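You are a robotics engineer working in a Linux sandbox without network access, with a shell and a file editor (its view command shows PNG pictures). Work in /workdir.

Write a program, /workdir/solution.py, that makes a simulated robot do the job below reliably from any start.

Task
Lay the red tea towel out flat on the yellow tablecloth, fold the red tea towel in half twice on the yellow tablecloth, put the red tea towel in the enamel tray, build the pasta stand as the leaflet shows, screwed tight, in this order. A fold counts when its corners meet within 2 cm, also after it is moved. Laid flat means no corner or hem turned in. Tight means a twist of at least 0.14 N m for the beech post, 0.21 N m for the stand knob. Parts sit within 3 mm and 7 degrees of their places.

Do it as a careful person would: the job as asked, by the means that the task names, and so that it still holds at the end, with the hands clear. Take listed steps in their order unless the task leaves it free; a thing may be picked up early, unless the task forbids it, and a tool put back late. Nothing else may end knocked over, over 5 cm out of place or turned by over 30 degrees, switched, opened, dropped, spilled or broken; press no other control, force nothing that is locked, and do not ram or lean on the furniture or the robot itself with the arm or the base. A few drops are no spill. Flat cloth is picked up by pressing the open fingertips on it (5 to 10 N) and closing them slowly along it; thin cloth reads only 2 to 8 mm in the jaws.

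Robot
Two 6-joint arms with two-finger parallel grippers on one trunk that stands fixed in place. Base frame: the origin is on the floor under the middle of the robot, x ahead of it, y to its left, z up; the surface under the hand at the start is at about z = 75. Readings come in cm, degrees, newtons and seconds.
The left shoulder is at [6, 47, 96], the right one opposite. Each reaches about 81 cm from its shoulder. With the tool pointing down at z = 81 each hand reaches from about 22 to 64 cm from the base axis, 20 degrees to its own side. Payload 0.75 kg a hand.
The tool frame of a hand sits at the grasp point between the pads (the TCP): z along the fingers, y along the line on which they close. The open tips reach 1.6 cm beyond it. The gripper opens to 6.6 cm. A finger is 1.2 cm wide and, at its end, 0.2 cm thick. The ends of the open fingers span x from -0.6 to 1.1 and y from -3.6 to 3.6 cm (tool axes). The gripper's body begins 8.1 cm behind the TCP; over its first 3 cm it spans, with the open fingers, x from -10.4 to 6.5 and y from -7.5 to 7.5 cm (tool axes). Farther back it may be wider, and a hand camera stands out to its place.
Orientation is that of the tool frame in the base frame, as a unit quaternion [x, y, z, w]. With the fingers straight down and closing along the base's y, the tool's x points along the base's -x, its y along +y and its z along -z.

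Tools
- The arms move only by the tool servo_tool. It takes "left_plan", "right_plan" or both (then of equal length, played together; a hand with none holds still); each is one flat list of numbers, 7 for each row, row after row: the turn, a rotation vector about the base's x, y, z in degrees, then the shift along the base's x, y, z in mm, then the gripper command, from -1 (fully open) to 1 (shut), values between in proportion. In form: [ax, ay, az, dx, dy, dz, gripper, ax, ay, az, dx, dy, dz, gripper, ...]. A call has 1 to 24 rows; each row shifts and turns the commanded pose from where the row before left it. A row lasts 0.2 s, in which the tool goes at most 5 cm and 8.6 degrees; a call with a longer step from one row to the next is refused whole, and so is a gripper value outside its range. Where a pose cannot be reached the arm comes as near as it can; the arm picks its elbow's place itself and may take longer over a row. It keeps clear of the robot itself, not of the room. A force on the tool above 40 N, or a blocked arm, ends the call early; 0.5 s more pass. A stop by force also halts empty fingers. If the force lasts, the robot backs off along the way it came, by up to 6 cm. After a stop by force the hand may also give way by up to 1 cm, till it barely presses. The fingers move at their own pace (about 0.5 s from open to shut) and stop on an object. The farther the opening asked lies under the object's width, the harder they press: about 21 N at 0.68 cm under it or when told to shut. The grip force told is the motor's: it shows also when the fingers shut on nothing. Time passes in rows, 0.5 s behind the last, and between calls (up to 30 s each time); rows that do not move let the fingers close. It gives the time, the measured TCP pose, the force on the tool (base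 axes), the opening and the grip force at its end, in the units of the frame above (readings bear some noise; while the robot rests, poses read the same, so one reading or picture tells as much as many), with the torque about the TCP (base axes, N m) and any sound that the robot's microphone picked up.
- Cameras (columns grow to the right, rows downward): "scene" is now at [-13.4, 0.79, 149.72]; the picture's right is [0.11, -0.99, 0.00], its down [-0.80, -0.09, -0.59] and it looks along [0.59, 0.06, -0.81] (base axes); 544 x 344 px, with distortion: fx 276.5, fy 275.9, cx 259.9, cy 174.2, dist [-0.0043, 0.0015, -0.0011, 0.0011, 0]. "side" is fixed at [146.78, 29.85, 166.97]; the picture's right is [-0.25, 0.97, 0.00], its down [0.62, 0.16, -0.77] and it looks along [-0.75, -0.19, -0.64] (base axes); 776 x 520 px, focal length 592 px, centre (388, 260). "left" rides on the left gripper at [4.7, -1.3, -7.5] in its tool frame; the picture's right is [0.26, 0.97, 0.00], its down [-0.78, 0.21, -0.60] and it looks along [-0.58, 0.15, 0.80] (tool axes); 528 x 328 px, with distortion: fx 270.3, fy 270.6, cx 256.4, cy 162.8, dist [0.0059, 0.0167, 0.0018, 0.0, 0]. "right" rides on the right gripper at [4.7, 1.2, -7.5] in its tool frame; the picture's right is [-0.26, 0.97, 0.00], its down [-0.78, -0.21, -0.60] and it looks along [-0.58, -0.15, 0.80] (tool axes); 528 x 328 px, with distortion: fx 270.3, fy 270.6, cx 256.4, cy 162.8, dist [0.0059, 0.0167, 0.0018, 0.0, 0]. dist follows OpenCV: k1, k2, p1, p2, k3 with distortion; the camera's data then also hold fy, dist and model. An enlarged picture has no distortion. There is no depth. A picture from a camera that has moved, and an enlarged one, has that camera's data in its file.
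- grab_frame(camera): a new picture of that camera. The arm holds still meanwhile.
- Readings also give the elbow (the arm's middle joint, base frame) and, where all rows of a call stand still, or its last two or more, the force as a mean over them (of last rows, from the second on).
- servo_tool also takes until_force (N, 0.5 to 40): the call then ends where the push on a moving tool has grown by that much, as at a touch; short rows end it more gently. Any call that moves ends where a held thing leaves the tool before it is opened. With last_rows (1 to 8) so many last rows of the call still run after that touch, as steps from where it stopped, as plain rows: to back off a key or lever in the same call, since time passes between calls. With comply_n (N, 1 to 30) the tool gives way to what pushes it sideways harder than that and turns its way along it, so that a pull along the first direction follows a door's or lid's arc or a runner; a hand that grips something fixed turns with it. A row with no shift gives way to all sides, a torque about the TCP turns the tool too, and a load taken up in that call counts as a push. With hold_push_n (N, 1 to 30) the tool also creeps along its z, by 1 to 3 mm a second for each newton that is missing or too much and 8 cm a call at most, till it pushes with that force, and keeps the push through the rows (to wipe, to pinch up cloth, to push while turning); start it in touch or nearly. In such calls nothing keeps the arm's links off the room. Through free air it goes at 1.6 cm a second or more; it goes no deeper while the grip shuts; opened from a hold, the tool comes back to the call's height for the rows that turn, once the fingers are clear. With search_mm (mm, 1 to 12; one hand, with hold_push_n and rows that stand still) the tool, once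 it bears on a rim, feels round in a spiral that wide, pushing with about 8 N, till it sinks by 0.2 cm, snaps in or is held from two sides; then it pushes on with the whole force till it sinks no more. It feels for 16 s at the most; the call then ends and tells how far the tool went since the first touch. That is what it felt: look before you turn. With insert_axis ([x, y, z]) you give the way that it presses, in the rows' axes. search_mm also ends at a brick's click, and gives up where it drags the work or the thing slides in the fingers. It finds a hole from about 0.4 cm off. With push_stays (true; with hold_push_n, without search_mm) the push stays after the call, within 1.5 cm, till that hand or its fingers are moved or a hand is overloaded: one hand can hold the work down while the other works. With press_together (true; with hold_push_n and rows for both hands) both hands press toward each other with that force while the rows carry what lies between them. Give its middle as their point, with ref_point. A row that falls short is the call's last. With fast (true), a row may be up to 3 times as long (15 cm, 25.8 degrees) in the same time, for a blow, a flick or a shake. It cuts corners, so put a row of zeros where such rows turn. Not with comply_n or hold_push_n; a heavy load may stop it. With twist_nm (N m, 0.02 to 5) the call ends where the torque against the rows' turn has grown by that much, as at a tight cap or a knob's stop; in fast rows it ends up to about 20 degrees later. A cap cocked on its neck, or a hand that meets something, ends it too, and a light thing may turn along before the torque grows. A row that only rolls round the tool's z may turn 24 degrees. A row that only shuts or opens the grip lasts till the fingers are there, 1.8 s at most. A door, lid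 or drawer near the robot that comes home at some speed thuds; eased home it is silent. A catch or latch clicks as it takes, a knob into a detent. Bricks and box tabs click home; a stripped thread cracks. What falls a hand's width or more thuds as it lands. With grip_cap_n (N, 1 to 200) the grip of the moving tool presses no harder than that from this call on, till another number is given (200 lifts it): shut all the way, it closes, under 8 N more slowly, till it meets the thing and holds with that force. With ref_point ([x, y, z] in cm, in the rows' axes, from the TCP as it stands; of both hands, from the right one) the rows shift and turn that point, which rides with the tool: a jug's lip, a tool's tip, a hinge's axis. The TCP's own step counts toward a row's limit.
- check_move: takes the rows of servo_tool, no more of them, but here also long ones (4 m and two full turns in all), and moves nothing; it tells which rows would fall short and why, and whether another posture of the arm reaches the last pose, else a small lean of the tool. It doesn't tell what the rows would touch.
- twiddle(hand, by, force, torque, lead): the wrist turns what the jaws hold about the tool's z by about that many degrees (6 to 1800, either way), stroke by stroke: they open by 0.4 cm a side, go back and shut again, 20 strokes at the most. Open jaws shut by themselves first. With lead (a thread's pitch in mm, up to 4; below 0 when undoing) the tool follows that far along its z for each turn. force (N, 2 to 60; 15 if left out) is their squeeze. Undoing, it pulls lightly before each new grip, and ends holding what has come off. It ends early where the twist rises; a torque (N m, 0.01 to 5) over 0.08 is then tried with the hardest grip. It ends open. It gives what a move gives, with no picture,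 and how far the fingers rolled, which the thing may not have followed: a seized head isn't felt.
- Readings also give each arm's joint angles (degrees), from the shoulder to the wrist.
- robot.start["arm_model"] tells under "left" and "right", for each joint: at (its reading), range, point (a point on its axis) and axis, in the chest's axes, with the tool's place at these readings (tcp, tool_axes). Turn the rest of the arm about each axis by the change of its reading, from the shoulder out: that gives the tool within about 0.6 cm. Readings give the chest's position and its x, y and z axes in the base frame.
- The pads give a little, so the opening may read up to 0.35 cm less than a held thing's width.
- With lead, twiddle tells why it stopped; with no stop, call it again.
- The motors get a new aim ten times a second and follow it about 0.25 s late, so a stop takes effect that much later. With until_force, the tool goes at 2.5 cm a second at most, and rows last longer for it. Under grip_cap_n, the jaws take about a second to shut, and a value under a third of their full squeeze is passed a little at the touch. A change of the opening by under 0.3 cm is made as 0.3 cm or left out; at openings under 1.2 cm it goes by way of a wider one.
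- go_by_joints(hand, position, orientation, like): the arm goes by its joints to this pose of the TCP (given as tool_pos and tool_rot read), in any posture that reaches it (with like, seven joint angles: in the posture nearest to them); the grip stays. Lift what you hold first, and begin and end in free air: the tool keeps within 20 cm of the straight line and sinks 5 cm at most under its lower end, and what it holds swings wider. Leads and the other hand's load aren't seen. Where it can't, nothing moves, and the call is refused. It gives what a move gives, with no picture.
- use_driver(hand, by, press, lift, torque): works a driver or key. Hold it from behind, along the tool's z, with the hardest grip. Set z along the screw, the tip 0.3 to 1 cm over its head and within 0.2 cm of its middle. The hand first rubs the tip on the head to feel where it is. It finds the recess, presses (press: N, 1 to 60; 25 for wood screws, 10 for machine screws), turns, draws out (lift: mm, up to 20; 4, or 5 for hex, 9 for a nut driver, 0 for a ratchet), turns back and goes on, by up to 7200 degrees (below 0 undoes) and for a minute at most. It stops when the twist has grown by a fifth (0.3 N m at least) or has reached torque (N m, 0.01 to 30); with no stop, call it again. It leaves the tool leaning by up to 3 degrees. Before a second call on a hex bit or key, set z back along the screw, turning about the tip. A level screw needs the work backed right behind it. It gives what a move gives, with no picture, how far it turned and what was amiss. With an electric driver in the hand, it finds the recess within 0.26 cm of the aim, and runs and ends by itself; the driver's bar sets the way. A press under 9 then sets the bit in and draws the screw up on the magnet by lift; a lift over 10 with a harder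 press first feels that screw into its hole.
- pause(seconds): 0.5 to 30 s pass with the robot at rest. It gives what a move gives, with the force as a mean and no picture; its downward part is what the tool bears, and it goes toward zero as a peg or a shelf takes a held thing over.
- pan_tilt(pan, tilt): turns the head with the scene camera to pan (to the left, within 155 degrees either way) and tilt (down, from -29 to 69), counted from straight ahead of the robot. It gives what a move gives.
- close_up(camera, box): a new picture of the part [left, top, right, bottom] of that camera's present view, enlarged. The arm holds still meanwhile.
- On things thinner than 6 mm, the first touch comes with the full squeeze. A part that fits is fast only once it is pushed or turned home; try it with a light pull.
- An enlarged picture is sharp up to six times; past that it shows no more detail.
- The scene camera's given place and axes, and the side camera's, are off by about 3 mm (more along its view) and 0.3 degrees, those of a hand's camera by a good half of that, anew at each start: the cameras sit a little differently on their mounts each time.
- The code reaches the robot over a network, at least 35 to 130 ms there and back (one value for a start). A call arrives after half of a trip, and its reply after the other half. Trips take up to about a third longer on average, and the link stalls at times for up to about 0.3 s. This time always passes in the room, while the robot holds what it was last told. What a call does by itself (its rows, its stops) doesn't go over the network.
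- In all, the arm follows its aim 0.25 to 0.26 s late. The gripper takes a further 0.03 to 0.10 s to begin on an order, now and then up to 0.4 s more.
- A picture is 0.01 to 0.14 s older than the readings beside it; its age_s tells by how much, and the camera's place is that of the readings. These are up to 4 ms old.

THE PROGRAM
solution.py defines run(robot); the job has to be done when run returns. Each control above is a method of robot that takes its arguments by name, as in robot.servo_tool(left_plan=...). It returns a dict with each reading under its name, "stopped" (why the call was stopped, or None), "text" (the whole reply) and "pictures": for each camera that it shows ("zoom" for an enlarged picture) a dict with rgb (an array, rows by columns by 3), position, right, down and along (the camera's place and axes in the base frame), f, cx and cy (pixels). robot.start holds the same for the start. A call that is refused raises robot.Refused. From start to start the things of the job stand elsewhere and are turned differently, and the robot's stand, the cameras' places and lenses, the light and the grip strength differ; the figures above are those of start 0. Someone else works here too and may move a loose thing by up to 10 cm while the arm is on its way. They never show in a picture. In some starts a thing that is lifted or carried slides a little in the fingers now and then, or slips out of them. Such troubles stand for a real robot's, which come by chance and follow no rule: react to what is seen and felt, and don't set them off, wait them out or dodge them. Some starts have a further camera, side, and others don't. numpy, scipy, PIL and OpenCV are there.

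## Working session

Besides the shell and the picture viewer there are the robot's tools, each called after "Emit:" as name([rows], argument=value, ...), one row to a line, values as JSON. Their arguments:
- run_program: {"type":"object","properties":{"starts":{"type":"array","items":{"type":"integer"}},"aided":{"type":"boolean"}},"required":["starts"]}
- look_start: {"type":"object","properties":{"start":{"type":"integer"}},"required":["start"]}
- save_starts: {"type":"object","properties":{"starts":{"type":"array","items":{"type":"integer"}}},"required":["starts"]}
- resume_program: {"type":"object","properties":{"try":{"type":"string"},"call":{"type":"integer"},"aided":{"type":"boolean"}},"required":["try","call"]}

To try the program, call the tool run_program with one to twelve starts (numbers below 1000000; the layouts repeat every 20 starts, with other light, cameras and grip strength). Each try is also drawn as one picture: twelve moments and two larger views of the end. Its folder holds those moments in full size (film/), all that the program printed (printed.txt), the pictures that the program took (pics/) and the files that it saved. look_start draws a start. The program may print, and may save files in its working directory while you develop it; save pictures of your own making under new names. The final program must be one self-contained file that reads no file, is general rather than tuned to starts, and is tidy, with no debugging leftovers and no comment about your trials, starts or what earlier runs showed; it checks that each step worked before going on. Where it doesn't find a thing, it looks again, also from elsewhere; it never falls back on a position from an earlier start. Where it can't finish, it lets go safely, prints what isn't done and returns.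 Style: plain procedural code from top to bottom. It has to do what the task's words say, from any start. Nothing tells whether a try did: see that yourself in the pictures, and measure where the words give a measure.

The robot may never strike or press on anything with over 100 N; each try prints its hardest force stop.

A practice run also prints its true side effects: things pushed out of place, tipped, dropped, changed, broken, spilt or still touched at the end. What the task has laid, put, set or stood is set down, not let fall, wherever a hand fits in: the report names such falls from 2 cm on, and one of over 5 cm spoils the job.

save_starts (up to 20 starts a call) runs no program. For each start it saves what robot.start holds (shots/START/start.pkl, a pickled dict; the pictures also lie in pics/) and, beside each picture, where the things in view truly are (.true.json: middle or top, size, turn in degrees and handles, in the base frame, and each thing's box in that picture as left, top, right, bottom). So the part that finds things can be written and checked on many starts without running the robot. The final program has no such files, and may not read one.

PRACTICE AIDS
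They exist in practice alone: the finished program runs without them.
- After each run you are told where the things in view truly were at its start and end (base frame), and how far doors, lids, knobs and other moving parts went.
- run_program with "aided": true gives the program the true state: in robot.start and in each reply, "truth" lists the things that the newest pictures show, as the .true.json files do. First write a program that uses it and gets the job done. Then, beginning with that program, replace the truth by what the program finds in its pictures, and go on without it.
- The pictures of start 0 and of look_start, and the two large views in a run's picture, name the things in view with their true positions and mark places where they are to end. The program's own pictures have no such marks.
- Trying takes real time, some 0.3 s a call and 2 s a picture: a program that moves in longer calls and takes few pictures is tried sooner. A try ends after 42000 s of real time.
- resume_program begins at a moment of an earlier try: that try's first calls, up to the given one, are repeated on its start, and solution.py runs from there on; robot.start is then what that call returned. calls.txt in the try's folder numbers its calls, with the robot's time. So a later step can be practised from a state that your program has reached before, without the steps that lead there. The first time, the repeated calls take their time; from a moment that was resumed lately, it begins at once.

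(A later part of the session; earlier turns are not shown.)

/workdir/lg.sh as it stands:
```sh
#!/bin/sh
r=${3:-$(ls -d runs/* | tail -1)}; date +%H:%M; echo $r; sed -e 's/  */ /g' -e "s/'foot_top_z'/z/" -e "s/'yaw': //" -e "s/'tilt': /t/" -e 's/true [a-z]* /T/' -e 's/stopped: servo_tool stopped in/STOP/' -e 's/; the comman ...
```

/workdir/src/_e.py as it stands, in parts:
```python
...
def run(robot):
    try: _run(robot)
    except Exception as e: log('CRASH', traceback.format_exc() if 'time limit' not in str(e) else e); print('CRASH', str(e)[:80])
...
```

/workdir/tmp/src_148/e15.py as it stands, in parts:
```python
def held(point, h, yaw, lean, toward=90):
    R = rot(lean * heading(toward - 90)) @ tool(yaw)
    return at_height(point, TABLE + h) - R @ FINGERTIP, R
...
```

```bash
cd /workdir; cat lr.sh; ls runs | tail -14; grep -n "again\|FAILED\|Gave up\|checkpoint" runs/155_start200/printed.txt | tail -32 | cut -c1-150
```

```text
#!/bin/sh
# lr.sh RUN_startK from to [exclude] [width]
./lg.sh "${4:-zzzz}" ${5:-170} runs/$1 | awk -F'[# ]' -v a=$2 -v b=$3 '$2+0>=a && $2+0<=b' | sed 's/^[0-9]*#//'
153_start197
154_start193
155_start200
155_start201
155_start202
155_start203
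155_start204
155_start205
155_start206
155_start207
155_start210
155_start211
155_start218
155_start238
1:Trying again: the tray did not come along.
2:Trying again: the towel does not lie flat.
3:Trying again: the towel is not folded evenly.
4:Trying again: the towel is not folded evenly.
5:Trying again: the hub is not where it was.
6:Trying again: a rod does not go into the hub.
7:Trying again: a rod does not go into the hub.
8:Trying again: a rod does not go into the hub.
9:Trying again: a rod does not go into the hub.
10:Trying again: a rod does not go into the hub.
11:Gave up building the pasta stand, because a rod does not go into the hub.
```

```bash
cd /workdir; cat lg.sh; ls runs/155_start200; for s in 200 201 202 203 204 205 206 207 210 211 218 238; do echo "== $s: $(grep -c . runs/155_start$s/calls.txt)"; sed 's/Trying again: //' runs/155_start$s/printed.txt | cut -c1-60 | uniq -c | awk '{$1=$1};1' | tr '\n' ';' | cut -c1-700; echo; done
```

```text
#!/bin/sh
r=${3:-$(ls -d runs/* | tail -1)}; date +%H:%M; echo $r; sed -e 's/  */ /g' -e "s/'foot_top_z'/z/" -e "s/'yaw': //" -e "s/'tilt': /t/" -e 's/true [a-z]* /T/' -e 's/stopped: servo_tool stopped in/STOP/' -e 's/; the commanded.*//' -e 's/\[ /[/g' -e 's/ \]/]/g' -e 's/^\[\([0-9]*\)#\([0-9]*\) [0-9]*\]/\1#\2/' $r/log.txt | grep -v "${1:-zzzz}" | cut -c1-${2:-170}; grep -A12 Traceback $r/printed.txt | tail -5
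calls.txt
cp_cal.pkl
cp_drawn1.pkl
cp_drawn2.pkl
cp_even1.pkl
cp_even2.pkl
cp_failed.pkl
cp_flat.pkl
cp_fold1.pkl
cp_fold2.pkl
cp_foot.pkl
cp_hub.pkl
cp_knob.pkl
cp_post.pkl
cp_released.pkl
cp_screwed.pkl
cp_tight.pkl
cp_towel.pkl
cp_turned.pkl
cp_washer.pkl
film
film.png
log.txt
moves.pkl
pic_0004_scene.pkl
pic_0005_scene.pkl
pic_0006_scene.pkl
pic_0007_scene.pkl
pic_0008_scene.pkl
pic_0009_scene.pkl
pic_0010_scene.pkl
pic_0011_scene.pkl
pic_0012_scene.pkl
pic_0014_left.pkl
pic_0016_left.pkl
pic_0018_left.pkl
pic_0020_left.pkl
pic_0022_left.pkl
pic_0024_left.pkl
pic_0026_left.pkl
pic_0030_right.pkl
pic_0032_right.pkl
pic_0034_right.pkl
pic_0036_right.pkl
pic_0039_right.pkl
pic_0042_right.pkl
pic_0045_right.pkl
pic_0048_scene.pkl
pic_0049_scene.pkl
pic_0050_scene.pkl
pic_0052_scene.pkl
pic_0059_scene.pkl
pic_0060_scene.pkl
pic_0062_scene.pkl
pic_0068_scene.pkl
pic_0069_scene.pkl
pic_0070_scene.pkl
pic_0072_scene.pkl
pic_0079_scene.pkl
pic_0081_scene.pkl
pic_0099_scene.pkl
pic_0101_scene.pkl
pic_0107_scene.pkl
pic_0108_scene.pkl
pic_0109_scene.pkl
pic_0111_scene.pkl
pic_0130_scene.pkl
pic_0132_scene.pkl
pic_0139_scene.pkl
pic_0140_scene.pkl
pic_0141_scene.pkl
pic_0143_scene.pkl
pic_0150_scene.pkl
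pic_0152_scene.pkl
pic_0159_scene.pkl
pic_0161_scene.pkl
pic_0168_scene.pkl
pic_0170_scene.pkl
pic_0171_right.pkl
pic_0172_left.pkl
pic_0181_scene.pkl
pic_0185_scene.pkl
pic_0188_scene.pkl
pic_0191_scene.pkl
pic_0196_scene.pkl
pic_0199_scene.pkl
pic_0201_scene.pkl
pic_0209_scene.pkl
pic_0211_scene.pkl
pic_0220_scene.pkl
pic_0222_left.pkl
pic_0230_left.pkl
pic_0232_scene.pkl
pic_0234_left.pkl
pic_0242_left.pkl
pic_0244_scene.pkl
pic_0245_scene.pkl
pic_0247_scene.pkl
pic_0254_scene.pkl
pic_0256_scene.pkl
pic_0263_scene.pkl
pic_0265_scene.pkl
pic_0266_right.pkl
pic_0267_left.pkl
pic_0273_left.pkl
pic_0275_left.pkl
pic_0277_left.pkl
pic_0281_scene.pkl
pic_0284_scene.pkl
pic_0286_scene.pkl
pic_0288_scene.pkl
pic_0294_scene.pkl
pic_0296_scene.pkl
pic_0303_scene.pkl
pic_0304_scene.pkl
pic_0306_left.pkl
pic_0308_left.pkl
pic_0312_left.pkl
pic_0314_left.pkl
pic_0324_left.pkl
pic_0326_left.pkl
pic_0330_left.pkl
pic_0332_left.pkl
pic_0343_left.pkl
pic_0345_left.pkl
pic_0349_left.pkl
pic_0351_left.pkl
pic_0361_left.pkl
pic_0363_left.pkl
pic_0367_left.pkl
pic_0369_left.pkl
pic_0379_left.pkl
pic_0381_scene.pkl
pic_0383_left.pkl
pic_0385_scene.pkl
pic_0386_scene.pkl
pic_0388_left.pkl
pic_0390_scene.pkl
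pic_0391_scene.pkl
pic_0393_left.pkl
pic_0395_scene.pkl
pic_0397_end_s.pkl
pic_0398_scene.pkl
pic_0400_scene.pkl
pic_0407_scene.pkl
pic_0409_scene.pkl
pic_0411_left.pkl
pic_0423_scene.pkl
pic_0425_right.pkl
pic_0432_scene.pkl
pic_0434_left.pkl
pic_0435_scene.pkl
pic_0450_scene.pkl
pic_0451_right.pkl
pic_0452_left.pkl
pic_0455_scene.pkl
pic_0456_right.pkl
pic_0457_left.pkl
pic_0459_scene.pkl
pic_0460_right.pkl
pic_0461_left.pkl
pic_0467_scene.pkl
pic_0468_left.pkl
pic_0476_scene.pkl
pic_0477_left.pkl
pic_0486_scene.pkl
pic_0487_left.pkl
pic_0495_scene.pkl
pic_0496_left.pkl
pic_0503_scene.pkl
pic_0504_left.pkl
pic_0512_scene.pkl
pic_0513_left.pkl
pic_0527_left.pkl
pic_0529_scene.pkl
pic_0530_scene.pkl
pic_0531_scene.pkl
pic_0535_left.pkl
pic_0544_scene.pkl
pic_0545_right.pkl
pic_0548_scene.pkl
pic_0549_right.pkl
pic_0551_scene.pkl
pic_0552_right.pkl
pic_0556_scene.pkl
pic_0558_right.pkl
pic_0572_left.pkl
pic_0580_scene.pkl
pic_0581_right.pkl
pic_0582_left.pkl
pic_0585_scene.pkl
pic_0586_right.pkl
pic_0587_left.pkl
pic_0589_scene.pkl
pic_0590_right.pkl
pic_0591_left.pkl
pic_0595_scene.pkl
pic_0597_right.pkl
pic_0617_left.pkl
pic_0624_scene.pkl
pic_0625_right.pkl
pic_0626_left.pkl
pic_0630_scene.pkl
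pic_0631_right.pkl
pic_0632_left.pkl
pic_0634_scene.pkl
pic_0635_right.pkl
pic_0636_left.pkl
pic_0640_scene.pkl
pic_0641_left.pkl
pic_0650_scene.pkl
pic_0651_left.pkl
pic_0661_scene.pkl
pic_0662_left.pkl
pic_0672_scene.pkl
pic_0673_left.pkl
pic_0683_scene.pkl
pic_0684_left.pkl
pic_0694_scene.pkl
pic_0695_left.pkl
pic_0705_scene.pkl
pic_0706_left.pkl
pic_0714_scene.pkl
pic_0715_left.pkl
pic_0721_scene.pkl
pic_0722_left.pkl
pic_0728_scene.pkl
pic_0729_left.pkl
pic_0732_scene.pkl
pic_0733_left.pkl
pic_0742_scene.pkl
pic_0744_right.pkl
pic_0750_scene.pkl
pic_0752_scene.pkl
pic_0753_left.pkl
pic_0762_scene.pkl
pic_0764_scene.pkl
pic_0765_left.pkl
pic_0777_scene.pkl
pic_0779_scene.pkl
pic_0780_left.pkl
pic_0789_scene.pkl
pic_0791_scene.pkl
pic_0792_left.pkl
pic_0802_scene.pkl
pic_0804_scene.pkl
pic_0805_left.pkl
pic_0815_scene.pkl
pic_0817_scene.pkl
pic_0818_left.pkl
pics
printed.txt
solution.py
== 200: 830
1 the tray did not come along.;1 the towel does not lie flat.;2 the towel is not folded evenly.;1 the hub is not where it was.;5 a rod does not go into the hub.;1 Gave up building the pasta stand, because a rod does not go;1 Not done: building the pasta stand.;

== 201: 1118
2 the towel's corners do not stand out over the table's side.;1 the hub is not where it was.;1 the fingers miss the washer.;1 a rod does not go into the hub.;1 The folded towel is in the tray and the pasta stand is built;

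== 202: 1163
1 a hand did not get hold of the towel.;4 a rod does not go into the hub.;1 a rod has slipped in the fingers.;1 a rod lies out of reach.;1 Gave up building the pasta stand, because a rod lies out of;1 Not done: building the pasta stand.;

== 203: 803
5 the fingers miss the rod.;1 Gave up building the pasta stand, because the fingers miss t;1 Not done: building the pasta stand.;

== 204: 1188
1 the towel does not lie flat.;2 the towel's corners do not stand out over the table's side.;1 an arm was stopped on its way.;1 a rod does not go into the hub.;1 The folded towel is in the tray and the pasta stand is built;

== 205: 732
1 the towel does not lie flat.;1 the towel's corners do not stand out over the table's side.;1 the hand did not get hold of the towel's corners.;1 the foot has slipped.;1 an arm was stopped on its way.;1 the fingers miss the washer.;1 the washer is not found.;1 Gave up building the pasta stand, because the washer is not;1 Not done: building the pasta stand.;

== 206: 1216
3 the towel does not lie flat.;1 The folded towel is in the tray and the pasta stand is built;

== 207: 1162
1 the hub is not where it was.;1 a rod does not go into the hub.;1 an arm was stopped on its way.;1 the fingers miss the rod.;3 a rod lies out of reach.;1 Gave up building the pasta stand, because a rod lies out of;1 Not done: building the pasta stand.;

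== 210: 425
2 the towel does not lie flat.;2 the towel's edge is not to be seen.;1 Gave up building the pasta stand, because there is no room t;1 Not done: building the pasta stand.;

== 211: 1012
1 a rod does not go into the hub.;1 The folded towel is in the tray and the pasta stand is built;

== 218: 1058
2 the towel does not lie flat.;1 the right arm does not reach [39.0, 15.0, 77.0].;3 the towel is not to be seen.;1 the fingers miss the rod.;1 a rod does not go into the hub.;1 CRASH time limit;

== 238: 406
2 the towel does not lie flat.;1 Gave up building the pasta stand, because there is no room t;1 Not done: building the pasta stand.;
```

```bash
cd /workdir; ./lg.sh zzzz 150 runs/155_start200 | grep -n "screwed" ; ./lg.sh zzzz 150 runs/155_start200 | sed -n '/screwed/,$p' | head -60
```

```text
465:1172#727 checkpoint screwed
1172#727 checkpoint screwed
1172#728 stand None [0.09 0.08 -0.01] 27.8 0.15 0.91
1172#729 stand left [-0.03 -0.1 0.04] 27.92 0.47 0.88
1176#732 stand None [-0. 0.12 0.] -152.33 0.21 0.91
1176#733 stand left [-0.03 -0.08 0.05] -152.31 0.56 0.82
1182#738 lifted left [45.8 19.3 101.7] t0.10 o2.9 F[-10.3 5.6 -4.6] right [30.4 -55.1 105.] t-0.03 o6.57 F[0.9 0.1 1.1]
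1183#739 roll -31.08 -30.09 [-0.13, -0.12, -0.04] [-8.7 3.6 -6.1] [46.08 19.49 103.3] [0.4 0.11 0.] 2.9
1185#741 lowered left [45.7 19.3 101.7] t-0.28 o2.88 F[1.8 -2.6 3.8] right [30.4 -55.1 105.] t-0.03 o6.57 F[0.4 -1. 1.6]
1185#742 stand None [-0.03 -0.29 0.08] -122.4 3.1 0.76
1185#742 see_rods [-1. -0. -1. -0. -1. -0. -1. -0.77] [0.9 0.75 -0.55 -0.6 1.3 -0.1 1. 1.]
1192#744 spot rod 7 [36. -2.63 77.1] [-0.22 0.14 -0.] [-0. 0. 0.29] 0.91
1197#748 take rod 7 [-0.01 0.01 -0.01] [0.01 0.12 0.02] [-2.2 -6.11 2.26] 0.9
1201#750 held rod 7 [-7.6 -11.55 22.7] by [-0.26 0.01 0.18] at [-2.51 0.01 3.47] axis [-0.73 0. 0.68] tilt 91.42 0.82
1202#752 stand None [-0.21 0.02 0.21] -120.1 1.44 0.68
1202#753 stand left [-0.33 -0.16 0.55] -122.36 2.96 0.69
1202#753 held rod 7 [-6.17 -10.37 22.88] by [0.23 -0.2 0.45] at [-2.28 -0.19 3.92] axis [-0.74 0.01 0.68] tilt 89.56 0.87
1202#753 feed -1.86 -0.26 -0.36 0.76 -8.53 0.0
1204#754 feed -1.49 0.0 0.05 0.11 -7.76 -0.01
1205#755 feed -1.07 -0.01 -0.06 0.08 -8.91 -0.01
1206#756 feed -0.74 0.02 0.05 0.07 -8.79 -0.01
1206#757 feed -0.39 -0.0 -0.09 0.06 -9.23 -0.01
1207#758 feed -0.13 0.04 -0.03 0.13 -14.24 0.0
1208#759 feed 0.21 -0.06 -0.0 0.16 -16.83 0.38
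1210#760 AGAIN a rod does not go into the hub
1211#762 held rod 7 [-7.39 -12.14 23.11] by [-0.22 -0.02 -0.02] at [-2.5 -0.21 3.9] axis [-0.73 0.01 0.68] tilt 90.06 0.85
1212#764 stand None [0.11 0.19 0.22] -119.81 1.26 0.66
1212#765 stand left [-0.39 -0.16 0.59] -119.7 2.94 0.52
1212#765 held rod 7 [-6.51 -10.54 23.15] by [0.14 0.03 0.16] at [-2.36 -0.17 4.06] axis [-0.74 0.02 0.67] tilt 88.8 0.86
1212#765 feed -2.18 0.19 0.01 2.24 -7.88 0.0
1213#766 feed -1.81 0.09 0.03 0.39 -9.23 -0.02
1214#767 feed -1.47 0.03 -0.1 0.47 -9.48 -0.03
1215#768 feed -1.13 -0.04 -0.02 0.48 -9.04 -0.03
1216#769 feed -0.77 -0.04 -0.2 0.53 -10.0 -0.04
1217#770 feed -0.43 -0.04 0.03 0.53 -9.12 -0.04
1217#771 feed -0.11 -0.09 0.1 0.54 -10.23 -0.04
1218#772 feed 0.26 0.06 0.06 0.09 -9.66 -0.04
1219#773 feed 0.57 0.05 0.05 0.01 -9.56 -0.04
1220#774 feed 1.06 0.05 0.15 0.48 -19.29 0.37
1222#775 AGAIN a rod does not go into the hub
1223#777 held rod 7 [-6.9 -12.48 23.23] by [-0.13 -0.06 -0.23] at [-2.49 -0.23 3.83] axis [-0.76 0.01 0.65] tilt 87.96 0.84
1224#779 stand None [-0.05 -0.01 0.21] -119.66 1.27 0.66
1224#780 stand left [-0.4 -0.15 0.58] -120.22 2.96 0.51
1224#780 held rod 7 [-6.02 -10.45 23.18] by [0.14 0.02 0.09] at [-2.35 -0.22 3.92] axis [-0.76 0.01 0.66] tilt 89.64 0.87
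1224#780 feed -1.86 0.0 -0.08 0.63 -10.13 0.0
1226#781 feed -1.49 0.02 -0.06 0.6 -9.72 -0.01
1226#782 feed -1.12 0.01 0.05 0.62 -8.85 -0.01
1227#783 feed -0.83 -0.02 -0.01 0.59 -9.99 -0.01
1228#784 feed -0.46 0.01 -0.02 0.59 -9.57 -0.01
1229#785 feed -0.16 0.0 -0.03 0.55 -9.02 -0.01
1230#786 feed 0.11 -0.03 0.03 0.41 -16.82 0.32
1231#787 AGAIN a rod does not go into the hub
1232#789 held rod 7 [-6.95 -12.44 23.29] by [-0.16 -0.03 -0.09] at [-2.51 -0.25 3.83] axis [-0.76 0.01 0.65] tilt 87.76 0.83
1234#791 stand None [0.08 0.12 0.22] -119.48 1.07 0.64
1234#792 stand left [-0.4 -0.13 0.59] -118.94 2.87 0.48
1234#792 held rod 7 [-6.29 -10.67 23.21] by [0.18 0.01 0.09] at [-2.33 -0.24 3.92] axis [-0.76 0.01 0.65] tilt 89.84 0.86
1234#792 feed -2.19 0.22 -0.06 0.95 -9.75 0.0
1235#793 feed -1.79 0.03 -0.01 0.47 -8.86 -0.01
1236#794 feed -1.49 -0.01 -0.03 0.48 -9.23 -0.02
1237#795 feed -1.09 -0.02 -0.1 0.47 -10.37 -0.02
1238#796 feed -0.76 -0.03 0.13 0.5 -9.42 -0.02
```

```bash
cd /workdir; cat tmp/vv.py | head -30; python3 tmp/vv.py 3 500 155_start200:0732_scene 155_start200:0742_scene 155_start200:0753_left
```

```text
# vv.py COLS W run:pattern ... : raw pictures of several runs
import sys,pickle,glob,numpy as np,cv2,os
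os.path.exists("/workdir/tmp/m.png") and os.remove("/workdir/tmp/m.png")
cols,W=int(sys.argv[1]),int(sys.argv[2]);ims=[]
for a in sys.argv[3:]:
    r,n,*sl=a.split(':',2);fs=sorted(glob.glob(f'/workdir/runs/{r}*/pic_*{n}.pkl'))
    for f in eval(f"fs[{sl[0]}]") if sl else fs:
        p=pickle.load(open(f,'rb'));p=p['rgb'] if isinstance(p,dict) else p
        im=cv2.resize(np.ascontiguousarray(p[...,::-1]).astype(np.uint8),(W,int(W*.64)),interpolation=cv2.INTER_AREA);cv2.putText(im,r+' '+os.path.basename(f)[4:-4],(4,14),0,.5,(255,0,0));ims.append(im)
while len(ims)%cols: ims.append(ims[0]*0)
cv2.imwrite('/workdir/tmp/m.png',np.vstack([np.hstack(ims[i:i+cols]) for i in range(0,len(ims),cols)]))
```

View /workdir/tmp/m.png

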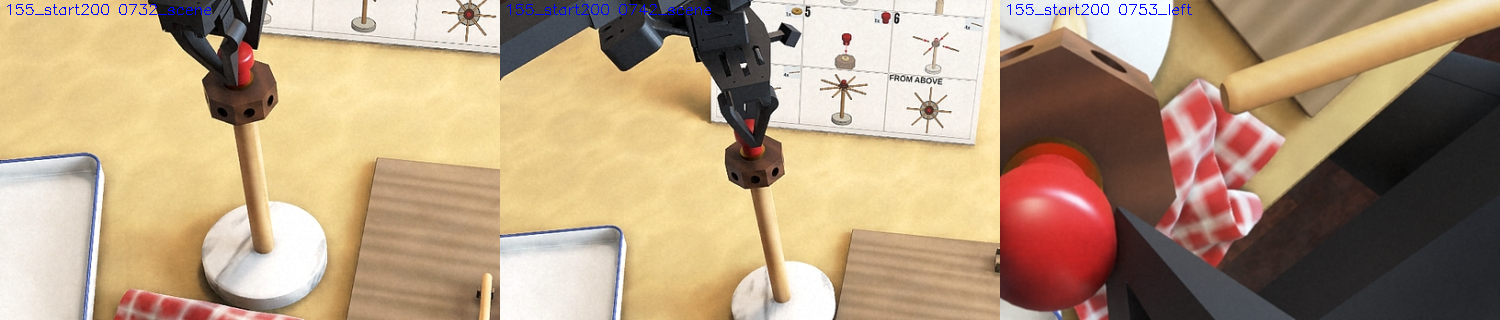

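```bash
cd /workdir; cat > tmp/rd.py <<'E'
# rd.py RUN... : rod attempts
import sys,glob,re,subprocess
for r in sys.argv[1:]:
  for d in sorted(glob.glob(f'/workdir/runs/{r}*')):
    L=subprocess.run(['./lg.sh','zzzz','200',d],capture_output=True,text=True,cwd='/workdir').stdout.splitlines()
    out=[];st=[];feed=[];held=None
    for l in L:
        t=l.replace('[',' ').replace(']',' ').split()
        if len(t)<2: continue
        if t[1]=='stand': st.append(t)
        if t[1]=='held' and t[2]=='rod': held=t
        if t[1]=='feed':
            if not feed: g=st[-2:]
            feed.append([float(x) for x in t[2:8]]); n=t[0].split('#')[1]
        elif feed:
            bad='does not go' in l
            if bad or '-a' in sys.argv[0] or float(g[1][7])>1.3:
              out.append(f"  {n} {'BAD' if bad else 'ok '} tilt {g[0][7]}/{g[1][7]} sh {g[0][8]}/{g[1][8]} yaw {g[0][6]}/{g[1][6]} d {feed[-1][0]} y {feed[-1][5]} off {feed[-1][1:4]} F {feed[-1][4]} heldsh {held[-1]}")
            else: out.append('.')
            feed=[]
    print(d[-12:],''.join(o if o=='.' else 'x' if 'BAD' in o else 't' for o in out))
    for o in out:
        if o!='.': print(o)
E
python3 tmp/rd.py 155 153
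```

```text
155_start200 xxxxxx
  759 BAD tilt 1.44/2.96 sh 0.68/0.69 yaw -120.1/-122.36 d 0.21 y 0.38 off [-0.06, -0.0, 0.16] F -16.83 heldsh 0.87
  774 BAD tilt 1.26/2.94 sh 0.66/0.52 yaw -119.81/-119.7 d 1.06 y 0.37 off [0.05, 0.15, 0.48] F -19.29 heldsh 0.86
  786 BAD tilt 1.27/2.96 sh 0.66/0.51 yaw -119.66/-120.22 d 0.11 y 0.32 off [-0.03, 0.03, 0.41] F -16.82 heldsh 0.87
  799 BAD tilt 1.07/2.87 sh 0.64/0.48 yaw -119.48/-118.94 d 0.14 y 0.34 off [-0.03, 0.06, 0.38] F -18.76 heldsh 0.86
  812 BAD tilt 1.14/3.07 sh 0.66/0.54 yaw -119.51/-121.89 d 0.25 y 0.42 off [0.03, 0.03, 0.42] F -19.01 heldsh 0.87
  824 BAD tilt 1.27/2.79 sh 0.65/0.52 yaw -119.46/-117.79 d -0.08 y 0.15 off [0.03, 0.02, 0.34] F -17.88 heldsh 0.82
155_start201 .....t.x.
  1021 ok  tilt 0.26/1.35 sh 0.9/0.81 yaw -72.72/-72.81 d 1.79 y 0.21 off [-0.08, -0.08, 0.64] F -19.22 heldsh 0.85
  1093 BAD tilt 0.48/0.6 sh 0.93/0.8 yaw 108.56/108.37 d 0.21 y 0.21 off [-0.1, -0.18, 0.09] F -18.47 heldsh 0.9
155_start202 ..xt....xxx
  840 BAD tilt 1.74/1.66 sh 0.94/0.78 yaw 60.56/60.73 d 0.64 y 0.11 off [0.01, 0.05, 0.68] F -8.83 heldsh 0.77
  857 ok  tilt 1.78/1.68 sh 0.95/0.78 yaw 60.66/60.67 d 2.16 y 0.38 off [-0.13, 0.1, 0.53] F -16.66 heldsh 0.79
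  1057 BAD tilt 0.97/0.69 sh 0.77/0.81 yaw 100.92/94.66 d -0.62 y 0.13 off [-0.59, -0.06, 15.11] F -9.67 heldsh 0.86
  1070 BAD tilt 0.68/0.71 sh 0.9/0.82 yaw 88.13/87.67 d -0.07 y 0.24 off [-0.0, -0.11, 0.17] F -12.5 heldsh 0.83
  1083 BAD tilt 0.29/1.01 sh 0.7/0.79 yaw 85.03/72.47 d 0.08 y 0.18 off [0.34, -0.06, 0.39] F -13.32 heldsh 0.89
155_start203 
155_start204 ....txt..
  1043 ok  tilt 1.0/1.37 sh 0.89/0.79 yaw -163.52/-163.43 d 1.78 y 0.17 off [-0.03, -0.03, 0.53] F -13.04 heldsh 0.84
  1079 BAD tilt 1.06/1.46 sh 0.87/0.77 yaw -72.99/-72.73 d -0.13 y 0.0 off [-0.31, -0.05, 0.69] F -7.09 heldsh 0.86
  1096 ok  tilt 1.04/1.46 sh 0.88/0.79 yaw -73.01/-72.78 d 2.02 y 0.42 off [-0.05, -0.07, 0.24] F -17.79 heldsh 0.83
155_start205 
155_start206 tt.tt.t.
  930 ok  tilt 1.37/2.08 sh 0.91/0.86 yaw -120.92/-120.63 d 1.93 y 0.17 off [-0.09, -0.06, 0.27] F -15.04 heldsh 0.8
  968 ok  tilt 0.87/1.77 sh 0.83/0.78 yaw -27.58/-27.69 d 1.73 y 0.12 off [0.01, -0.05, 0.98] F -15.5 heldsh 0.87
  1045 ok  tilt 2.3/1.89 sh 0.92/0.79 yaw 150.93/151.46 d 1.91 y 0.15 off [-0.04, -0.05, 0.52] F -15.4 heldsh 0.84
  1085 ok  tilt 1.33/1.52 sh 0.86/0.78 yaw -162.76/-162.23 d 1.93 y 0.16 off [0.02, -0.04, 0.6] F -14.32 heldsh 0.81
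  1165 ok  tilt 0.63/1.58 sh 0.91/0.84 yaw 17.83/17.77 d 2.04 y 0.29 off [-0.06, -0.06, 0.33] F -18.3 heldsh 0.82
155_start207 .x...t.
  915 BAD tilt 0.09/0.45 sh 0.95/0.78 yaw -28.66/-28.73 d -0.27 y 0.01 off [-0.27, 0.07, 0.52] F -8.65 heldsh 0.88
  1044 ok  tilt 1.43/1.56 sh 0.95/0.82 yaw -162.53/-162.02 d 2.0 y 0.2 off [0.05, -0.12, 0.94] F -14.4 heldsh 0.84
155_start210 
155_start211 ......x..
  948 BAD tilt 1.31/1.2 sh 0.9/0.79 yaw 16.5/16.36 d 0.14 y 0.2 off [-0.13, -0.1, 0.89] F -14.42 heldsh 0.85
155_start218 x..t..t.t
  760 BAD tilt 0.15/0.3 sh 0.93/0.76 yaw -114.26/-114.38 d -0.3 y -0.0 off [0.08, -0.21, 0.57] F -7.12 heldsh 0.88
  849 ok  tilt 1.75/2.05 sh 0.94/0.74 yaw 61.92/62.3 d 1.92 y 0.36 off [-0.09, -0.06, 0.58] F -16.4 heldsh 0.9
  974 ok  tilt 1.16/1.41 sh 0.89/0.74 yaw -72.63/-72.61 d 1.9 y 0.32 off [-0.02, 0.0, 0.05] F -14.27 heldsh 0.88
  1053 ok  tilt 1.36/1.58 sh 0.91/0.77 yaw 106.86/106.94 d 1.88 y 0.14 off [0.03, -0.03, 0.38] F -15.59 heldsh 0.77
155_start238 
153_start180 
153_start181 x...
  1105 BAD tilt 1.79/1.02 sh 0.76/0.68 yaw -124.09/-125.75 d 0.31 y 0.25 off [-0.24, -0.0, 0.35] F -13.17 heldsh 0.81
153_start182 
153_start183 
153_start184 ..x......
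  1179 BAD tilt 0.13/0.09 sh 0.91/0.87 yaw 61.39/61.05 d 0.26 y 0.14 off [-0.11, -0.01, 0.19] F -15.67 heldsh 0.77
153_start185 
153_start186 
153_start188 
153_start189 .x.....x.t
  1061 BAD tilt 0.42/0.62 sh 0.88/0.78 yaw -28.11/-27.97 d 0.27 y 0.26 off [0.16, -0.22, 0.4] F -17.92 heldsh 0.88
  1267 BAD tilt 0.42/0.51 sh 0.93/0.79 yaw 17.13/17.27 d 0.18 y 0.19 off [-0.19, -0.21, 0.99] F -16.37 heldsh 0.86
  1323 ok  tilt 1.48/1.37 sh 0.93/0.75 yaw 108.78/108.53 d 1.82 y 0.18 off [-0.01, -0.01, 0.35] F -15.92 heldsh 0.87
153_start192 
153_start193 
153_start197 
```

```bash
cd /workdir; ./lr.sh 155_start202 1030 1058 zzz 175 | grep -v " stand " | cut -c1-175; echo; ./lr.sh 155_start207 1045 1130 zzz 160 | grep -v " stand \| feed \|lifted\|lowered\| roll" | cut -c1-190 | head -30
```

```text
1030 see_rods [-1. -1. -1. -0. -1. -0.76 -0. -1.] [-0.6 0.95 -0.6 0. -0.6 -0.4 -0.6 -0.55]
1040 lifted left [41.7 20. 101.6] t0.80 o2.81 F[4.9 -3.9 -7.4] right [32.9 3.8 102.3] t0.49 o3.46 F[3.1 6.4 0.5]
1041 roll -54.68 -54.47 [0.07, 0.06, -0.01] [6. -3.9 -8.7] [41.75 20.28 102.79] [-0.68 -0.92 0.] 2.81
1043 lowered left [41.8 20.1 101.1] t0.61 o2.81 F[-3.9 1.5 -4.4] right [32.9 3.8 102.3] t0.49 o3.46 F[3.4 7. 0.8]
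1044 see_rods [-1. -1. 0.23 -1. -0. -1. -0. -1.] [0.75 1.3 1.65 -0.6 1.6 1.2 -0.6 0.8]
1046 spot rod 6 [34.97 -29.03 77.1] [-0.85 -0.1 -0.] [0. -0. 1.22] 0.95
1051 take rod 6 [-0.12 0. -0.] [0.13 -0.28 0.34] [-1.92 -1.58 2.28] 0.87
1053 held rod 6 [-7.44 -12.7 20.87] by [1.02 0.23 0.83] at [-1.13 0.23 4.12] axis [-0.8 0. 0.6] tilt 84.22 0.58
1056 held rod 6 [-5.23 -10.13 24.08] by [-1.19 -0.22 -0.45] at [-2.31 0.01 3.67] axis [-0.73 0. 0.68] tilt 96.53 0.86
1056 feed -1.1 -1.1 -0.04 13.44 -8.24 0.0
1057 feed -0.62 -0.59 -0.06 15.11 -9.67 0.13
1058 AGAIN a rod does not go into the hub

1048 see_rods [1. 1. 1. -1. -0. -0. 1. -0.] [1.2 -0.15 -0.1 1.5 -0.6 0.35 0.05 -0.6]
1048 rods -163:1.63/91 107:1.63/91 17:1.63/93 -73:1.72/93 -118:1.70/92
1048 checkpoint rod1
1062 see_rods [1. 1. -0. -0. 1. -0. 0.46 -1.] [-0.35 -0.15 -0.6 -0.45 0.05 -0.15 1.05 0.35]
1064 spot rod 5 [36.25 -21.95 77.1] [-0.22 -0.3 0.] [0. -0. 0.69] 0.96
1067 take rod 5 [0.13 0.07 -0.01] [0.41 0.17 -0.08] [-1.54 -2.67 2.98] 0.86
1069 held rod 5 [-6.61 -12.36 22.42] by [-0.29 0.04 0.34] at [-2.68 0.04 3.64] axis [-0.73 0. 0.69] tilt 91.74 0.94
1072 held rod 5 [-5.86 -10.58 22.94] by [0.14 0.15 0.05] at [-2.53 0.2 3.68] axis [-0.73 0. 0.69] tilt 90.01 0.85
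1086 see_rods [1. 1. -0. -0. 1. -0. 0.38 1.] [0.05 -0.2 -0.6 -0.6 0.1 -0.6 -0.6 0.05]
1086 rods -73:1.63/92 -162:1.66/92 107:1.72/92 15:1.59/92 -29:1.60/92 -119:1.60/92
1086 checkpoint rod7
1100 see_rods [-0. 1. 1. -0. 1. -1. 1. 1.] [-0.6 -0.15 -0.1 -0.6 -0.05 -0.3 0.1 0.25]
1102 spot rod 4 [36.21 -25.67 77.1] [-0.38 -0.2 0.] [0. -0. 0.7] 0.97
1105 take rod 4 [0.03 0.03 0.11] [-0.03 0.09 0.08] [-3.18 -3.17 4.33] 0.86
1106 STOP row 7 (right hand): the held thing left the tool
1106 AGAIN an arm was stopped on its way
1115 see_rods [-0. 1. 1. -0. 1. -1. 1. 1.] [-0.6 0.05 -0.05 -0.15 0.8 1.65 0.1 0.]
1117 spot rod 7 [36.22 -29.55 77.1] [-0.28 -0.25 0.] [0. -0. 0.7] 0.89
1121 take rod 7 [0.01 0.01 0.05] [-0.36 -0.14 0.12] [0.69 -0.53 6.63] 1.22
1123 AGAIN the fingers miss the rod
```

```bash
cd /workdir; ./lr.sh 155_start202 1012 1056 zzz 175 | grep  " stand \|see_rods\|rods \|roll" | cut -c1-130; echo; ./lr.sh 155_start207 1121 1170 zzz 160 | grep -v " stand \| feed \|lifted\|lowered\| roll\|see_rods" | cut -c1-190 | head; ls runs/155_start207 | grep -c pic_11; ls runs/155_start207 | grep 'pic_11[0-4]' | tr '\n' ' '; ./lr.sh 155_start203 600 900 zzz 160 | grep "spot rod\|take rod" | cut -c1-130
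```

```text
1017 stand None [-0.09 0.01 -0.13] 16.27 0.63 0.77
1017 see_rods [-0. 0.45 1. -1. 1. 1. 1. 1.] [-0.6 -0.1 -0.1 -0.55 -0.45 -0.2 -0.1 -0.35]
1017 rods 17:1.63/92 -75:1.59/92 -164:1.68/91 107:1.63/92 62:1.70/92 -29:1.65/92 -118:1.61/92
1020 stand None [-0.08 0.07 -0.23] 16.14 0.23 0.83
1021 stand left [-0.15 0.07 -0.13] 16.04 0.37 0.86
1027 roll -89.89 -89.27 [-0.02, -0.03, -0.07] [-3.9 2.8 -3.] [42.11 20.24 102.84] [-1.64 -1.64 0.] 2.77
1030 stand None [0.31 -0.23 -0.09] 96.47 0.2 0.79
1030 see_rods [-1. -1. -1. -0. -1. -0.76 -0. -1.] [-0.6 0.95 -0.6 0. -0.6 -0.4 -0.6 -0.55]
1033 stand None [0.17 0.05 -0.17] 50.6 0.24 0.82
1034 stand left [-0.14 0.09 -0.07] 51.53 0.46 0.58
1041 roll -54.68 -54.47 [0.07, 0.06, -0.01] [6. -3.9 -8.7] [41.75 20.28 102.79] [-0.68 -0.92 0.] 2.81
1044 stand None [-0.14 -0.11 0.01] 105.91 0.95 0.78
1044 see_rods [-1. -1. 0.23 -1. -0. -1. -0. -1.] [0.75 1.3 1.65 -0.6 1.6 1.2 -0.6 0.8]
1055 stand None [-0.04 -0.03 -0.01] 100.92 0.97 0.77
1056 stand left [0.04 0.08 0.01] 94.66 0.69 0.81

1121 take rod 7 [0.01 0.01 0.05] [-0.36 -0.14 0.12] [0.69 -0.53 6.63] 1.22
1123 AGAIN the fingers miss the rod
1136 AGAIN a rod lies out of reach
1144 AGAIN a rod lies out of reach
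1151 AGAIN a rod lies out of reach
1158 FAILED a rod lies out of reach
1158 checkpoint failed
22
pic_1100_scene.pkl pic_1102_right.pkl pic_1109_scene.pkl pic_1110_left.pkl pic_1115_scene.pkl pic_1117_right.pkl pic_1126_scene.pkl pic_1127_left.pkl pic_1131_scene.pkl pic_1133_scene.pkl pic_1134_scene.pkl pic_1135_scene.pkl pic_1136_scene.pkl pic_1139_scene.pkl pic_1140_left.pkl pic_1144_scene.pkl pic_1147_scene.pkl pic_1148_left.pkl 691 spot rod 6 [35.28 -1.7 77.1] [-0.46 0.54 0.] [0. -0. 0.39] 0.92
699 take rod 6 [0.18 -1.02 -5.59] [-1.15 -0.2 -0.57] [-1.45 -5.5 1.93] 0.0
710 spot rod 3 [35.25 -5.47 77.1] [-0.42 0.57 -0.] [0. -0. 0.46] 0.94
718 take rod 3 [-0.14 -0.38 -5.1] [-0.03 -0.13 -0.27] [-1.15 -4.86 1.65] 0.0
729 spot rod 0 [35.27 -9.26 77.1] [-0.47 0.57 0.] [0. -0. 0.42] 0.91
737 take rod 0 [-0.12 -0.35 -5.25] [0.01 -0.08 -0.22] [-1.14 -4.69 1.83] 0.0
748 spot rod 1 [35.27 -13.06 77.1] [-0.45 0.57 -0.] [0. -0. 0.4] 0.91
756 take rod 1 [-0.06 -0.47 -5.34] [-0.25 0.23 -0.68] [-1.02 -1.65 1.88] 0.0
767 spot rod 2 [35.31 -16.82 77.1] [-0.41 0.61 -0.] [0. -0. 0.39] 0.92
775 take rod 2 [-0.26 -0.3 -5.5] [0.41 -0.24 -0.09] [-0.91 -1.69 1.81] 0.0
789 spot rod 5 [35.66 -20.62 77.1] [0.01 0.59 -0.] [-0. 0. 0.49] 0.91
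797 take rod 5 [0.05 -0.52 -5.65] [-0.52 0.05 -0.54] [-1.37 -3.01 1.6] 0.0
```

```bash
cd /workdir; sed -n '692,699p' runs/155_start203/calls.txt | cut -c1-220; python3 tmp/vv.py 3 520 155_start202:1017_scene 155_start202:1030_scene 155_start202:1044_scene 155_start207:1117_right 155_start207:1133_scene 155_start207:1135_scene
```

```text
692 1097.9 s servo_tool
693 1098.7 s servo_tool
694 1099.5 s servo_tool
695 1100.3 s servo_tool
696 1101.1 s servo_tool
697 1101.9 s servo_tool
698 1102.7 s servo_tool
699 1103.8 s servo_tool
```

View /workdir/tmp/m.png

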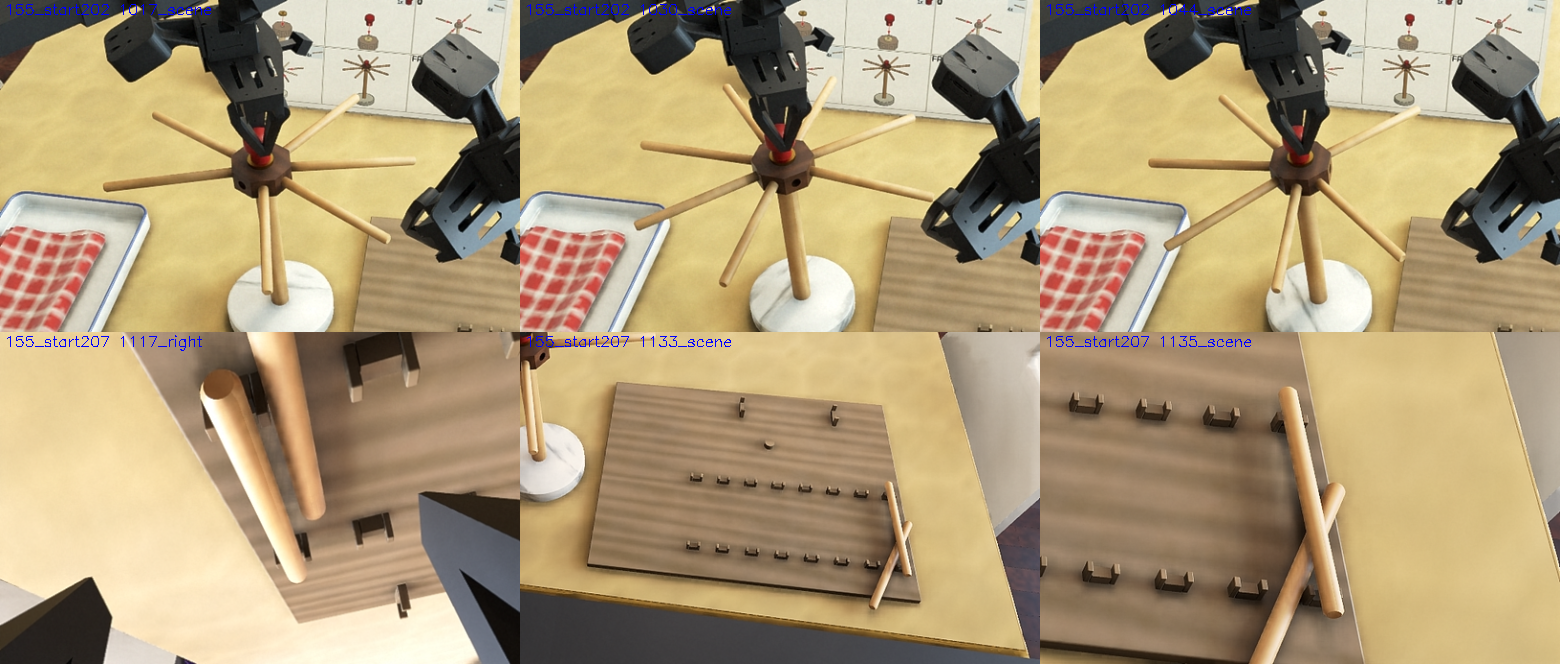

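```bash
cd /workdir; cat tmp/L.py; grep -n "^def \|^[A-Z]* = " src/vision.py src/parts.py src/core.py | cut -d: -f3- | cut -c1-150; sed -n '/^def edge_strength/,/^def /p;/^def fit(/,/^def /p' src/vision.py
```

```text
import sys,pickle,glob,numpy as np,cv2
sys.path.append('/workdir/tmp'); import u
ns=u.lib('core','vision','parts','cloth','towel','stand'); ns['log']=lambda *a:None
np.set_printoptions(precision=2,suppress=True,linewidth=200)
globals().update({k:v for k,v in ns.items() if not k.startswith('__')})
def state(run,cp):
    S.clear(); S.update(pickle.load(open(f'/workdir/runs/{run}/cp_{cp}.pkl','rb')))
def picture(run,name):
    return pickle.load(open(sorted(glob.glob(f'/workdir/runs/{run}/pic_{name}*.pkl'))[0],'rb'))
def prepared(picture):
def project(pic, points):
def rays(pic, pixels):
def on_level(pic, pixels, z):
def sample(image, pixels):
def inside(pic, pixels, margin=0):
def across(axis):
def drum(a, b, radius, rims=(1, 1), sides=True):
def ring(centre, axis, radius):
def octagon(radius, low, high):
def block(corners):
def placed(shapes, p, R):
def hidden(points, eye, shapes):
def edges(pic, shapes, covers=(), spacing=5):
def slopes(pic, blur=1.2):
def edge_strength(pic, pixels, normals, blur=1.2):
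def best_shift(pic, pixels, normals, reach):
def fit(pics, shapes, p, R, loose, reach, covers=(), frame=LEVEL):
def finger_edges(opening):
def finger_bodies(opening):
def box_corners(xs, ys, zs):
def hand_bodies(hand):
def mount_cameras(start):
def check_mount(hand, pic):
def aimed(camera, picture):
def mounted(pic):
def other(hand):
def whole_view(camera):
def look(camera, points=None, margin=1.0):
def point_head(pan, tilt):
def viewpoint(hand, target, yaw, lean, distance, slant=22):
def park(*hands, height=TABLE + 20):
def stack(*pieces):
FACE = 2.95  # from the middle of the hub to its faces
SHAPES = dict(
LYING = ("post", "rod")
BEYOND = dict(post=stack((-4, -0.3, 1.1, (0, 0)), (20.3, 24, 1.1, (0, 0))),  # where the sides of a long part must have ended
SPOTS = dict(  # points on each part whose colour tells it from other things
CLEAR = dict(foot=0.62, hub=0.55, washer=0.72, knob=0.68, post=0.66, rod=0.72)  # the share of its outline that a part has to show
USUAL = dict(foot=0.9, hub=0.9, washer=1.7, knob=0.9, post=2.7, rod=2.1)  # height of the origin over the table as the kit is laid out
def lying(yaw):
def extent(kind, p, R):
def top_view(pic, z, cell, area):
def seen_area(pic, z):
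def candidates(pic, kind, count):
def overlap(kind, a, b):
def colour(pic, kind, p, R):
def right_colour(pic, kind, p, R):
def refine(pics, kind, p, R, reach=0.5, sink=0.0, covers=()):
def search(pics, kind, count=1, taken=()):
def shapes_of(name):
def known_shapes(but=None):
def kind_of(name):
def sight(pic, reach):
def solve_errors(hand):
def calibrate(hand, views):
HEAD = 8, 50  # pan and tilt from which the scene camera sees the whole work area
def table_views():
def survey():
VIEWS = dict(right=((3, 0, 0, 0, 25), (3, 2, 95, 0, 25), (3, 10, 50, 30, 30), (0, -6, -35, 10, 22), (5, -2, 130, 0, 23), (5, 0, -60, -10, 27), (0, 10,
HANDS = ("left", "right")
JOINTS = [0, 1, 3, 4, 5, 6]
UP = np.array([0.0, 0.0, 1.0])
ORIGIN = np.zeros(3)
LEVEL = np.eye(3)
TABLE = 75.0
OPEN = 6.6
TIP = 1.6
REACH = 59.5  # from the shoulder to the wrist
PLAY = np.array([0.13, 1.05, 0.36, 0.1, 0.14, 0.12])  # how far each joint trails its aim by friction
SAG = np.array([0, 1.0, 0, 0, 0, 0])  # how far each joint hangs under its aim
STIFFNESS = np.array([3.0, 10.0, 10.0, 0.7, 2.0, 0.7])  # of the joints, in N cm per square degree
S = {}  # what is known of the robot and the things
def need(done, what):
def attempt(step, *args, tries=3):
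def vec(*a):
def unit(v):
def norm(v):
def rot(v):
def rotvec(R):
def turn_onto(a, b):
def angle(a, b):
def heading(yaw):
def bearing(v):
def wrap(a, period=360):
def at_height(p, z):
def apart(a, b):
def tool(yaw, lean=0.0):
def forward(hand, q):
def actual(hand, q, errors=None):
def shoulder(hand):
def inverse(hand, p, R, q, model=actual, stiff=0.3):
def posture(hand, p, R):
def setup(robot):
def note(reply):
def track(reply, args):
def call(name, **args):
def pose(hand):
def row(a, b, opening, share=1.0):
def still(openings):
def go_to(hand, q):
def follow(ways, openings=None, rest=1, free=True, **options):
def lines(paths, step=3.0):
def carry(paths, step=2.5, least=0.08, **options):
def straight(hand, poses, step=3.0):
def move(hand, p, R=None, step=3.0, opening=None, **options):
def shift(hand, by, **options):
def drawn_in(hand, p, R, spare=1.0):
def column(hand, q, height, step):
def route(hand, p, R, height, step):
def together(ways, openings=None, **options):
def travel(goals, height=0.0, step=4.5, opening=None, **options):
def rise(hands, height, step=4.0, **options):
def settle(hand, p, R, within=0.06, point=ORIGIN, tries=6, along=ORIGIN):
def reach(goals, within=0.4, step=3.0, **options):
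def pushed(hand, way):
def bias(hand, push):
def grip(hand, opening, **options):
def edge_strength(pic, pixels, normals, blur=1.2):
    """How clearly an edge with the given normal runs through each pixel, from 0 to 1."""
    gx, gy = (sample(g, pixels) for g in slopes(pic, blur))
    nx, ny = normals[..., :1], normals[..., 1:]
    through = np.linalg.norm(gx * nx + gy * ny, axis=-1)
    aside = np.linalg.norm(gy * nx - gx * ny, axis=-1)
    strength = np.maximum(through - 1.2 * aside, 0)
    return strength / (strength + 0.22), through


def best_shift(pic, pixels, normals, reach):
def fit(pics, shapes, p, R, loose, reach, covers=(), frame=LEVEL):
    """Moves the shapes from the pose p, R onto the edges in the pictures.

    loose gives how far off the pose may be along (cm) and about (degrees) the axes of frame, and
    reach how far to search (cm). Returns the pose, the share of the outline that was found, and how
    firmly the edges hold each of the six ways to move.
    """
    loose = np.array(loose, float) + 1e-4
    p0, R0, x = np.array(p, float), R, np.zeros(6)
    reaches = [reach * pic["f"] / norm(p0 - pic["eye"]) for pic in pics]
    share, widths = 0.0, None
    for turn in range(10):
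        p, R = p0 + frame @ x[:3], rot(frame @ x[3:]) @ R0
        now = placed(shapes, p, R)
        rows, gaps, weights, found = [], [], [], []
        for k, pic in enumerate(pics):
            points, pixels, normals = edges(pic, now, covers)
            if len(points) < 8:
                continue
            moves = [np.tile(a, (len(points), 1)) for a in frame.T] + [np.radians(np.cross(a, points - p)) for a in frame.T]
            rows.append(np.stack([((project(pic, points + 0.01 * m) - pixels) * normals).sum(1) * 100 for m in moves], 1))
            if turn == 0:
                shift, step = best_shift(pic, pixels, normals, max(reaches[k], 3))
                widths = max(widths or 0, 3 * step, min(reaches[k] / 3, 14))
                gaps.append(normals @ shift)
                weights.append(np.ones(len(points)))
                continue
            width = max(widths * 0.7 ** (turn - 1), 2.0)
            offsets = np.arange(-np.ceil(2 * width), np.ceil(2 * width) + 0.1, 0.5)
            strength, slope = edge_strength(pic, pixels[:, None] + offsets[:, None] * normals[:, None], normals[:, None])
            peak = (slope >= np.roll(slope, 1, 1)) & (slope >= np.roll(slope, -1, 1))
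            peak[:, [0, -1]] = False
            best = np.argmax(peak * strength * np.exp(-0.5 * (offsets / width) ** 2), 1)
            each = np.arange(len(points))
            a, b, c = (slope[each, np.clip(best + d, 0, len(offsets) - 1)] for d in (-1, 0, 1))
            gap = offsets[best] + 0.25 * np.clip((a - c) / (a - 2 * b + c - 1e-9), -1, 1)
            weight = (peak * strength)[each, best]
            gaps.append(gap)
            weights.append(weight ** 2 / (1 + (2 * gap / width) ** 2))
            found.append((weight > 0.25) & (abs(gap) < 2))
        if not rows:
            return p0, R0, 0.0, np.zeros((6, 6))
        A, gaps, weights = np.vstack(rows), np.concatenate(gaps), np.concatenate(weights) * 0.5
        prior, firmness = 1 / loose ** 2, A.T @ (A * weights[:, None])
        x += np.linalg.solve(firmness + np.diag(prior), A.T @ (weights * gaps) - prior * x)
        share = float(np.concatenate(found).mean()) if found else 0.0
    return p0 + frame @ x[:3], rot(frame @ x[3:]) @ R0, share, firmness


# ---------------------------------------------------------------- the hands as the cameras see them

def finger_edges(opening):
```

```bash
cd /workdir; sed -n '/^def shapes_of/,/^def survey/p' src/parts.py
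```

```text
def shapes_of(name):
    """The foot goes with all that is built on it."""
    return SHAPES[kind_of(name)] + (S["built"] if name == "foot" else [])


def known_shapes(but=None):
    return [s for name, (p, R) in S["parts"].items() if name != but for s in placed(shapes_of(name), p, R)]


def kind_of(name):
    return name.split()[0]


# ---------------------------------------------------------------- finding the arms' errors

def sight(pic, reach):
    """Notes where the known parts put the camera of a hand's picture."""
    centre = np.mean([p for p, _ in S["parts"].values()], 0)
    shapes, tries = placed(known_shapes(), -centre, LEVEL), []
    for roll in (0, -2.5, 2.5, -5, 5)[:5 if reach > 1.5 else 1]:
        tries.append(fit([pic], shapes, centre, rot(roll * pic["axes"][:, 2]), (1, 1, 1, 4, 4, 4), reach))
    p, R, share, firmness = fit([pic], shapes, *max(tries, key=lambda t: t[2])[:2], (2, 2, 2, 6, 6, 6), 0.2)
    values, vectors = np.linalg.eigh(firmness)
    weight = vectors * np.sqrt(1 / (1 / np.maximum(values, 1e-6) + 0.06 ** 2))
    pic["sight"] = (R.T @ (pic["eye"] - p) + centre, R.T @ pic["axes"], centre, weight) if share > 0.5 else None
    return share


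def solve_errors(hand):
    """The errors of an arm that explain best where its camera was seen to be."""
    mount = S["mount"][hand]
    likely = vec(0.7, 1, 1, 2, 2, 2, 0.6, 0.6, 0.6, 0.4, 0.4, 0.6, 0.6, 0.6)

    def misfit(errors):
        out = [errors / likely]
        for pic in S["sights"][hand]:
            if pic["sight"]:
                eye, axes, centre, weight = pic["sight"]
                p, R, _ = actual(hand, pic["q"], errors)
                turn = R @ mount["axes"] @ axes.T
                out.append(np.r_[turn @ (centre - eye) + p + R @ mount["eye"] - centre, rotvec(turn)] @ weight)
        return np.concatenate(out)

    result = least_squares(misfit, S["errors"][hand], loss="soft_l1", f_scale=2)
    S["errors"][hand] = result.x
    return result.fun[14:]


def calibrate(hand, views):
    """Looks at the known parts from several postures and works out the arm's errors."""
    centre = np.mean([p for p, _ in S["parts"].values()], 0)
    for dx, dy, yaw, lean, distance in views:
        p, R = viewpoint(hand, centre + vec(dx, dy, 0), yaw, lean, distance)
        p = drawn_in(hand, p, R, 2.5)
        if posture(hand, p, R) is not None:
            travel({hand: (p, R)}, step=4.0)
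            pic = look(hand)
            check_mount(hand, pic)
            sure = sum(bool(old["sight"]) for old in S["sights"][hand]) > 1
            sight(mounted(pic), 1.2 if sure else 2.5)
            S["sights"][hand].append(pic)
            solve_errors(hand)
    for pic in S["sights"][hand]:
        sight(mounted(pic), 0.6)
    return solve_errors(hand)


HEAD = 8, 50  # pan and tilt from which the scene camera sees the whole work area


def table_views():
    """Pictures of the scene camera that cover the whole work area."""
    return [look("scene", box_corners((22, 70), ys, (TABLE,))) for ys in ((-44, 16), (6, 66))]


def survey():
```

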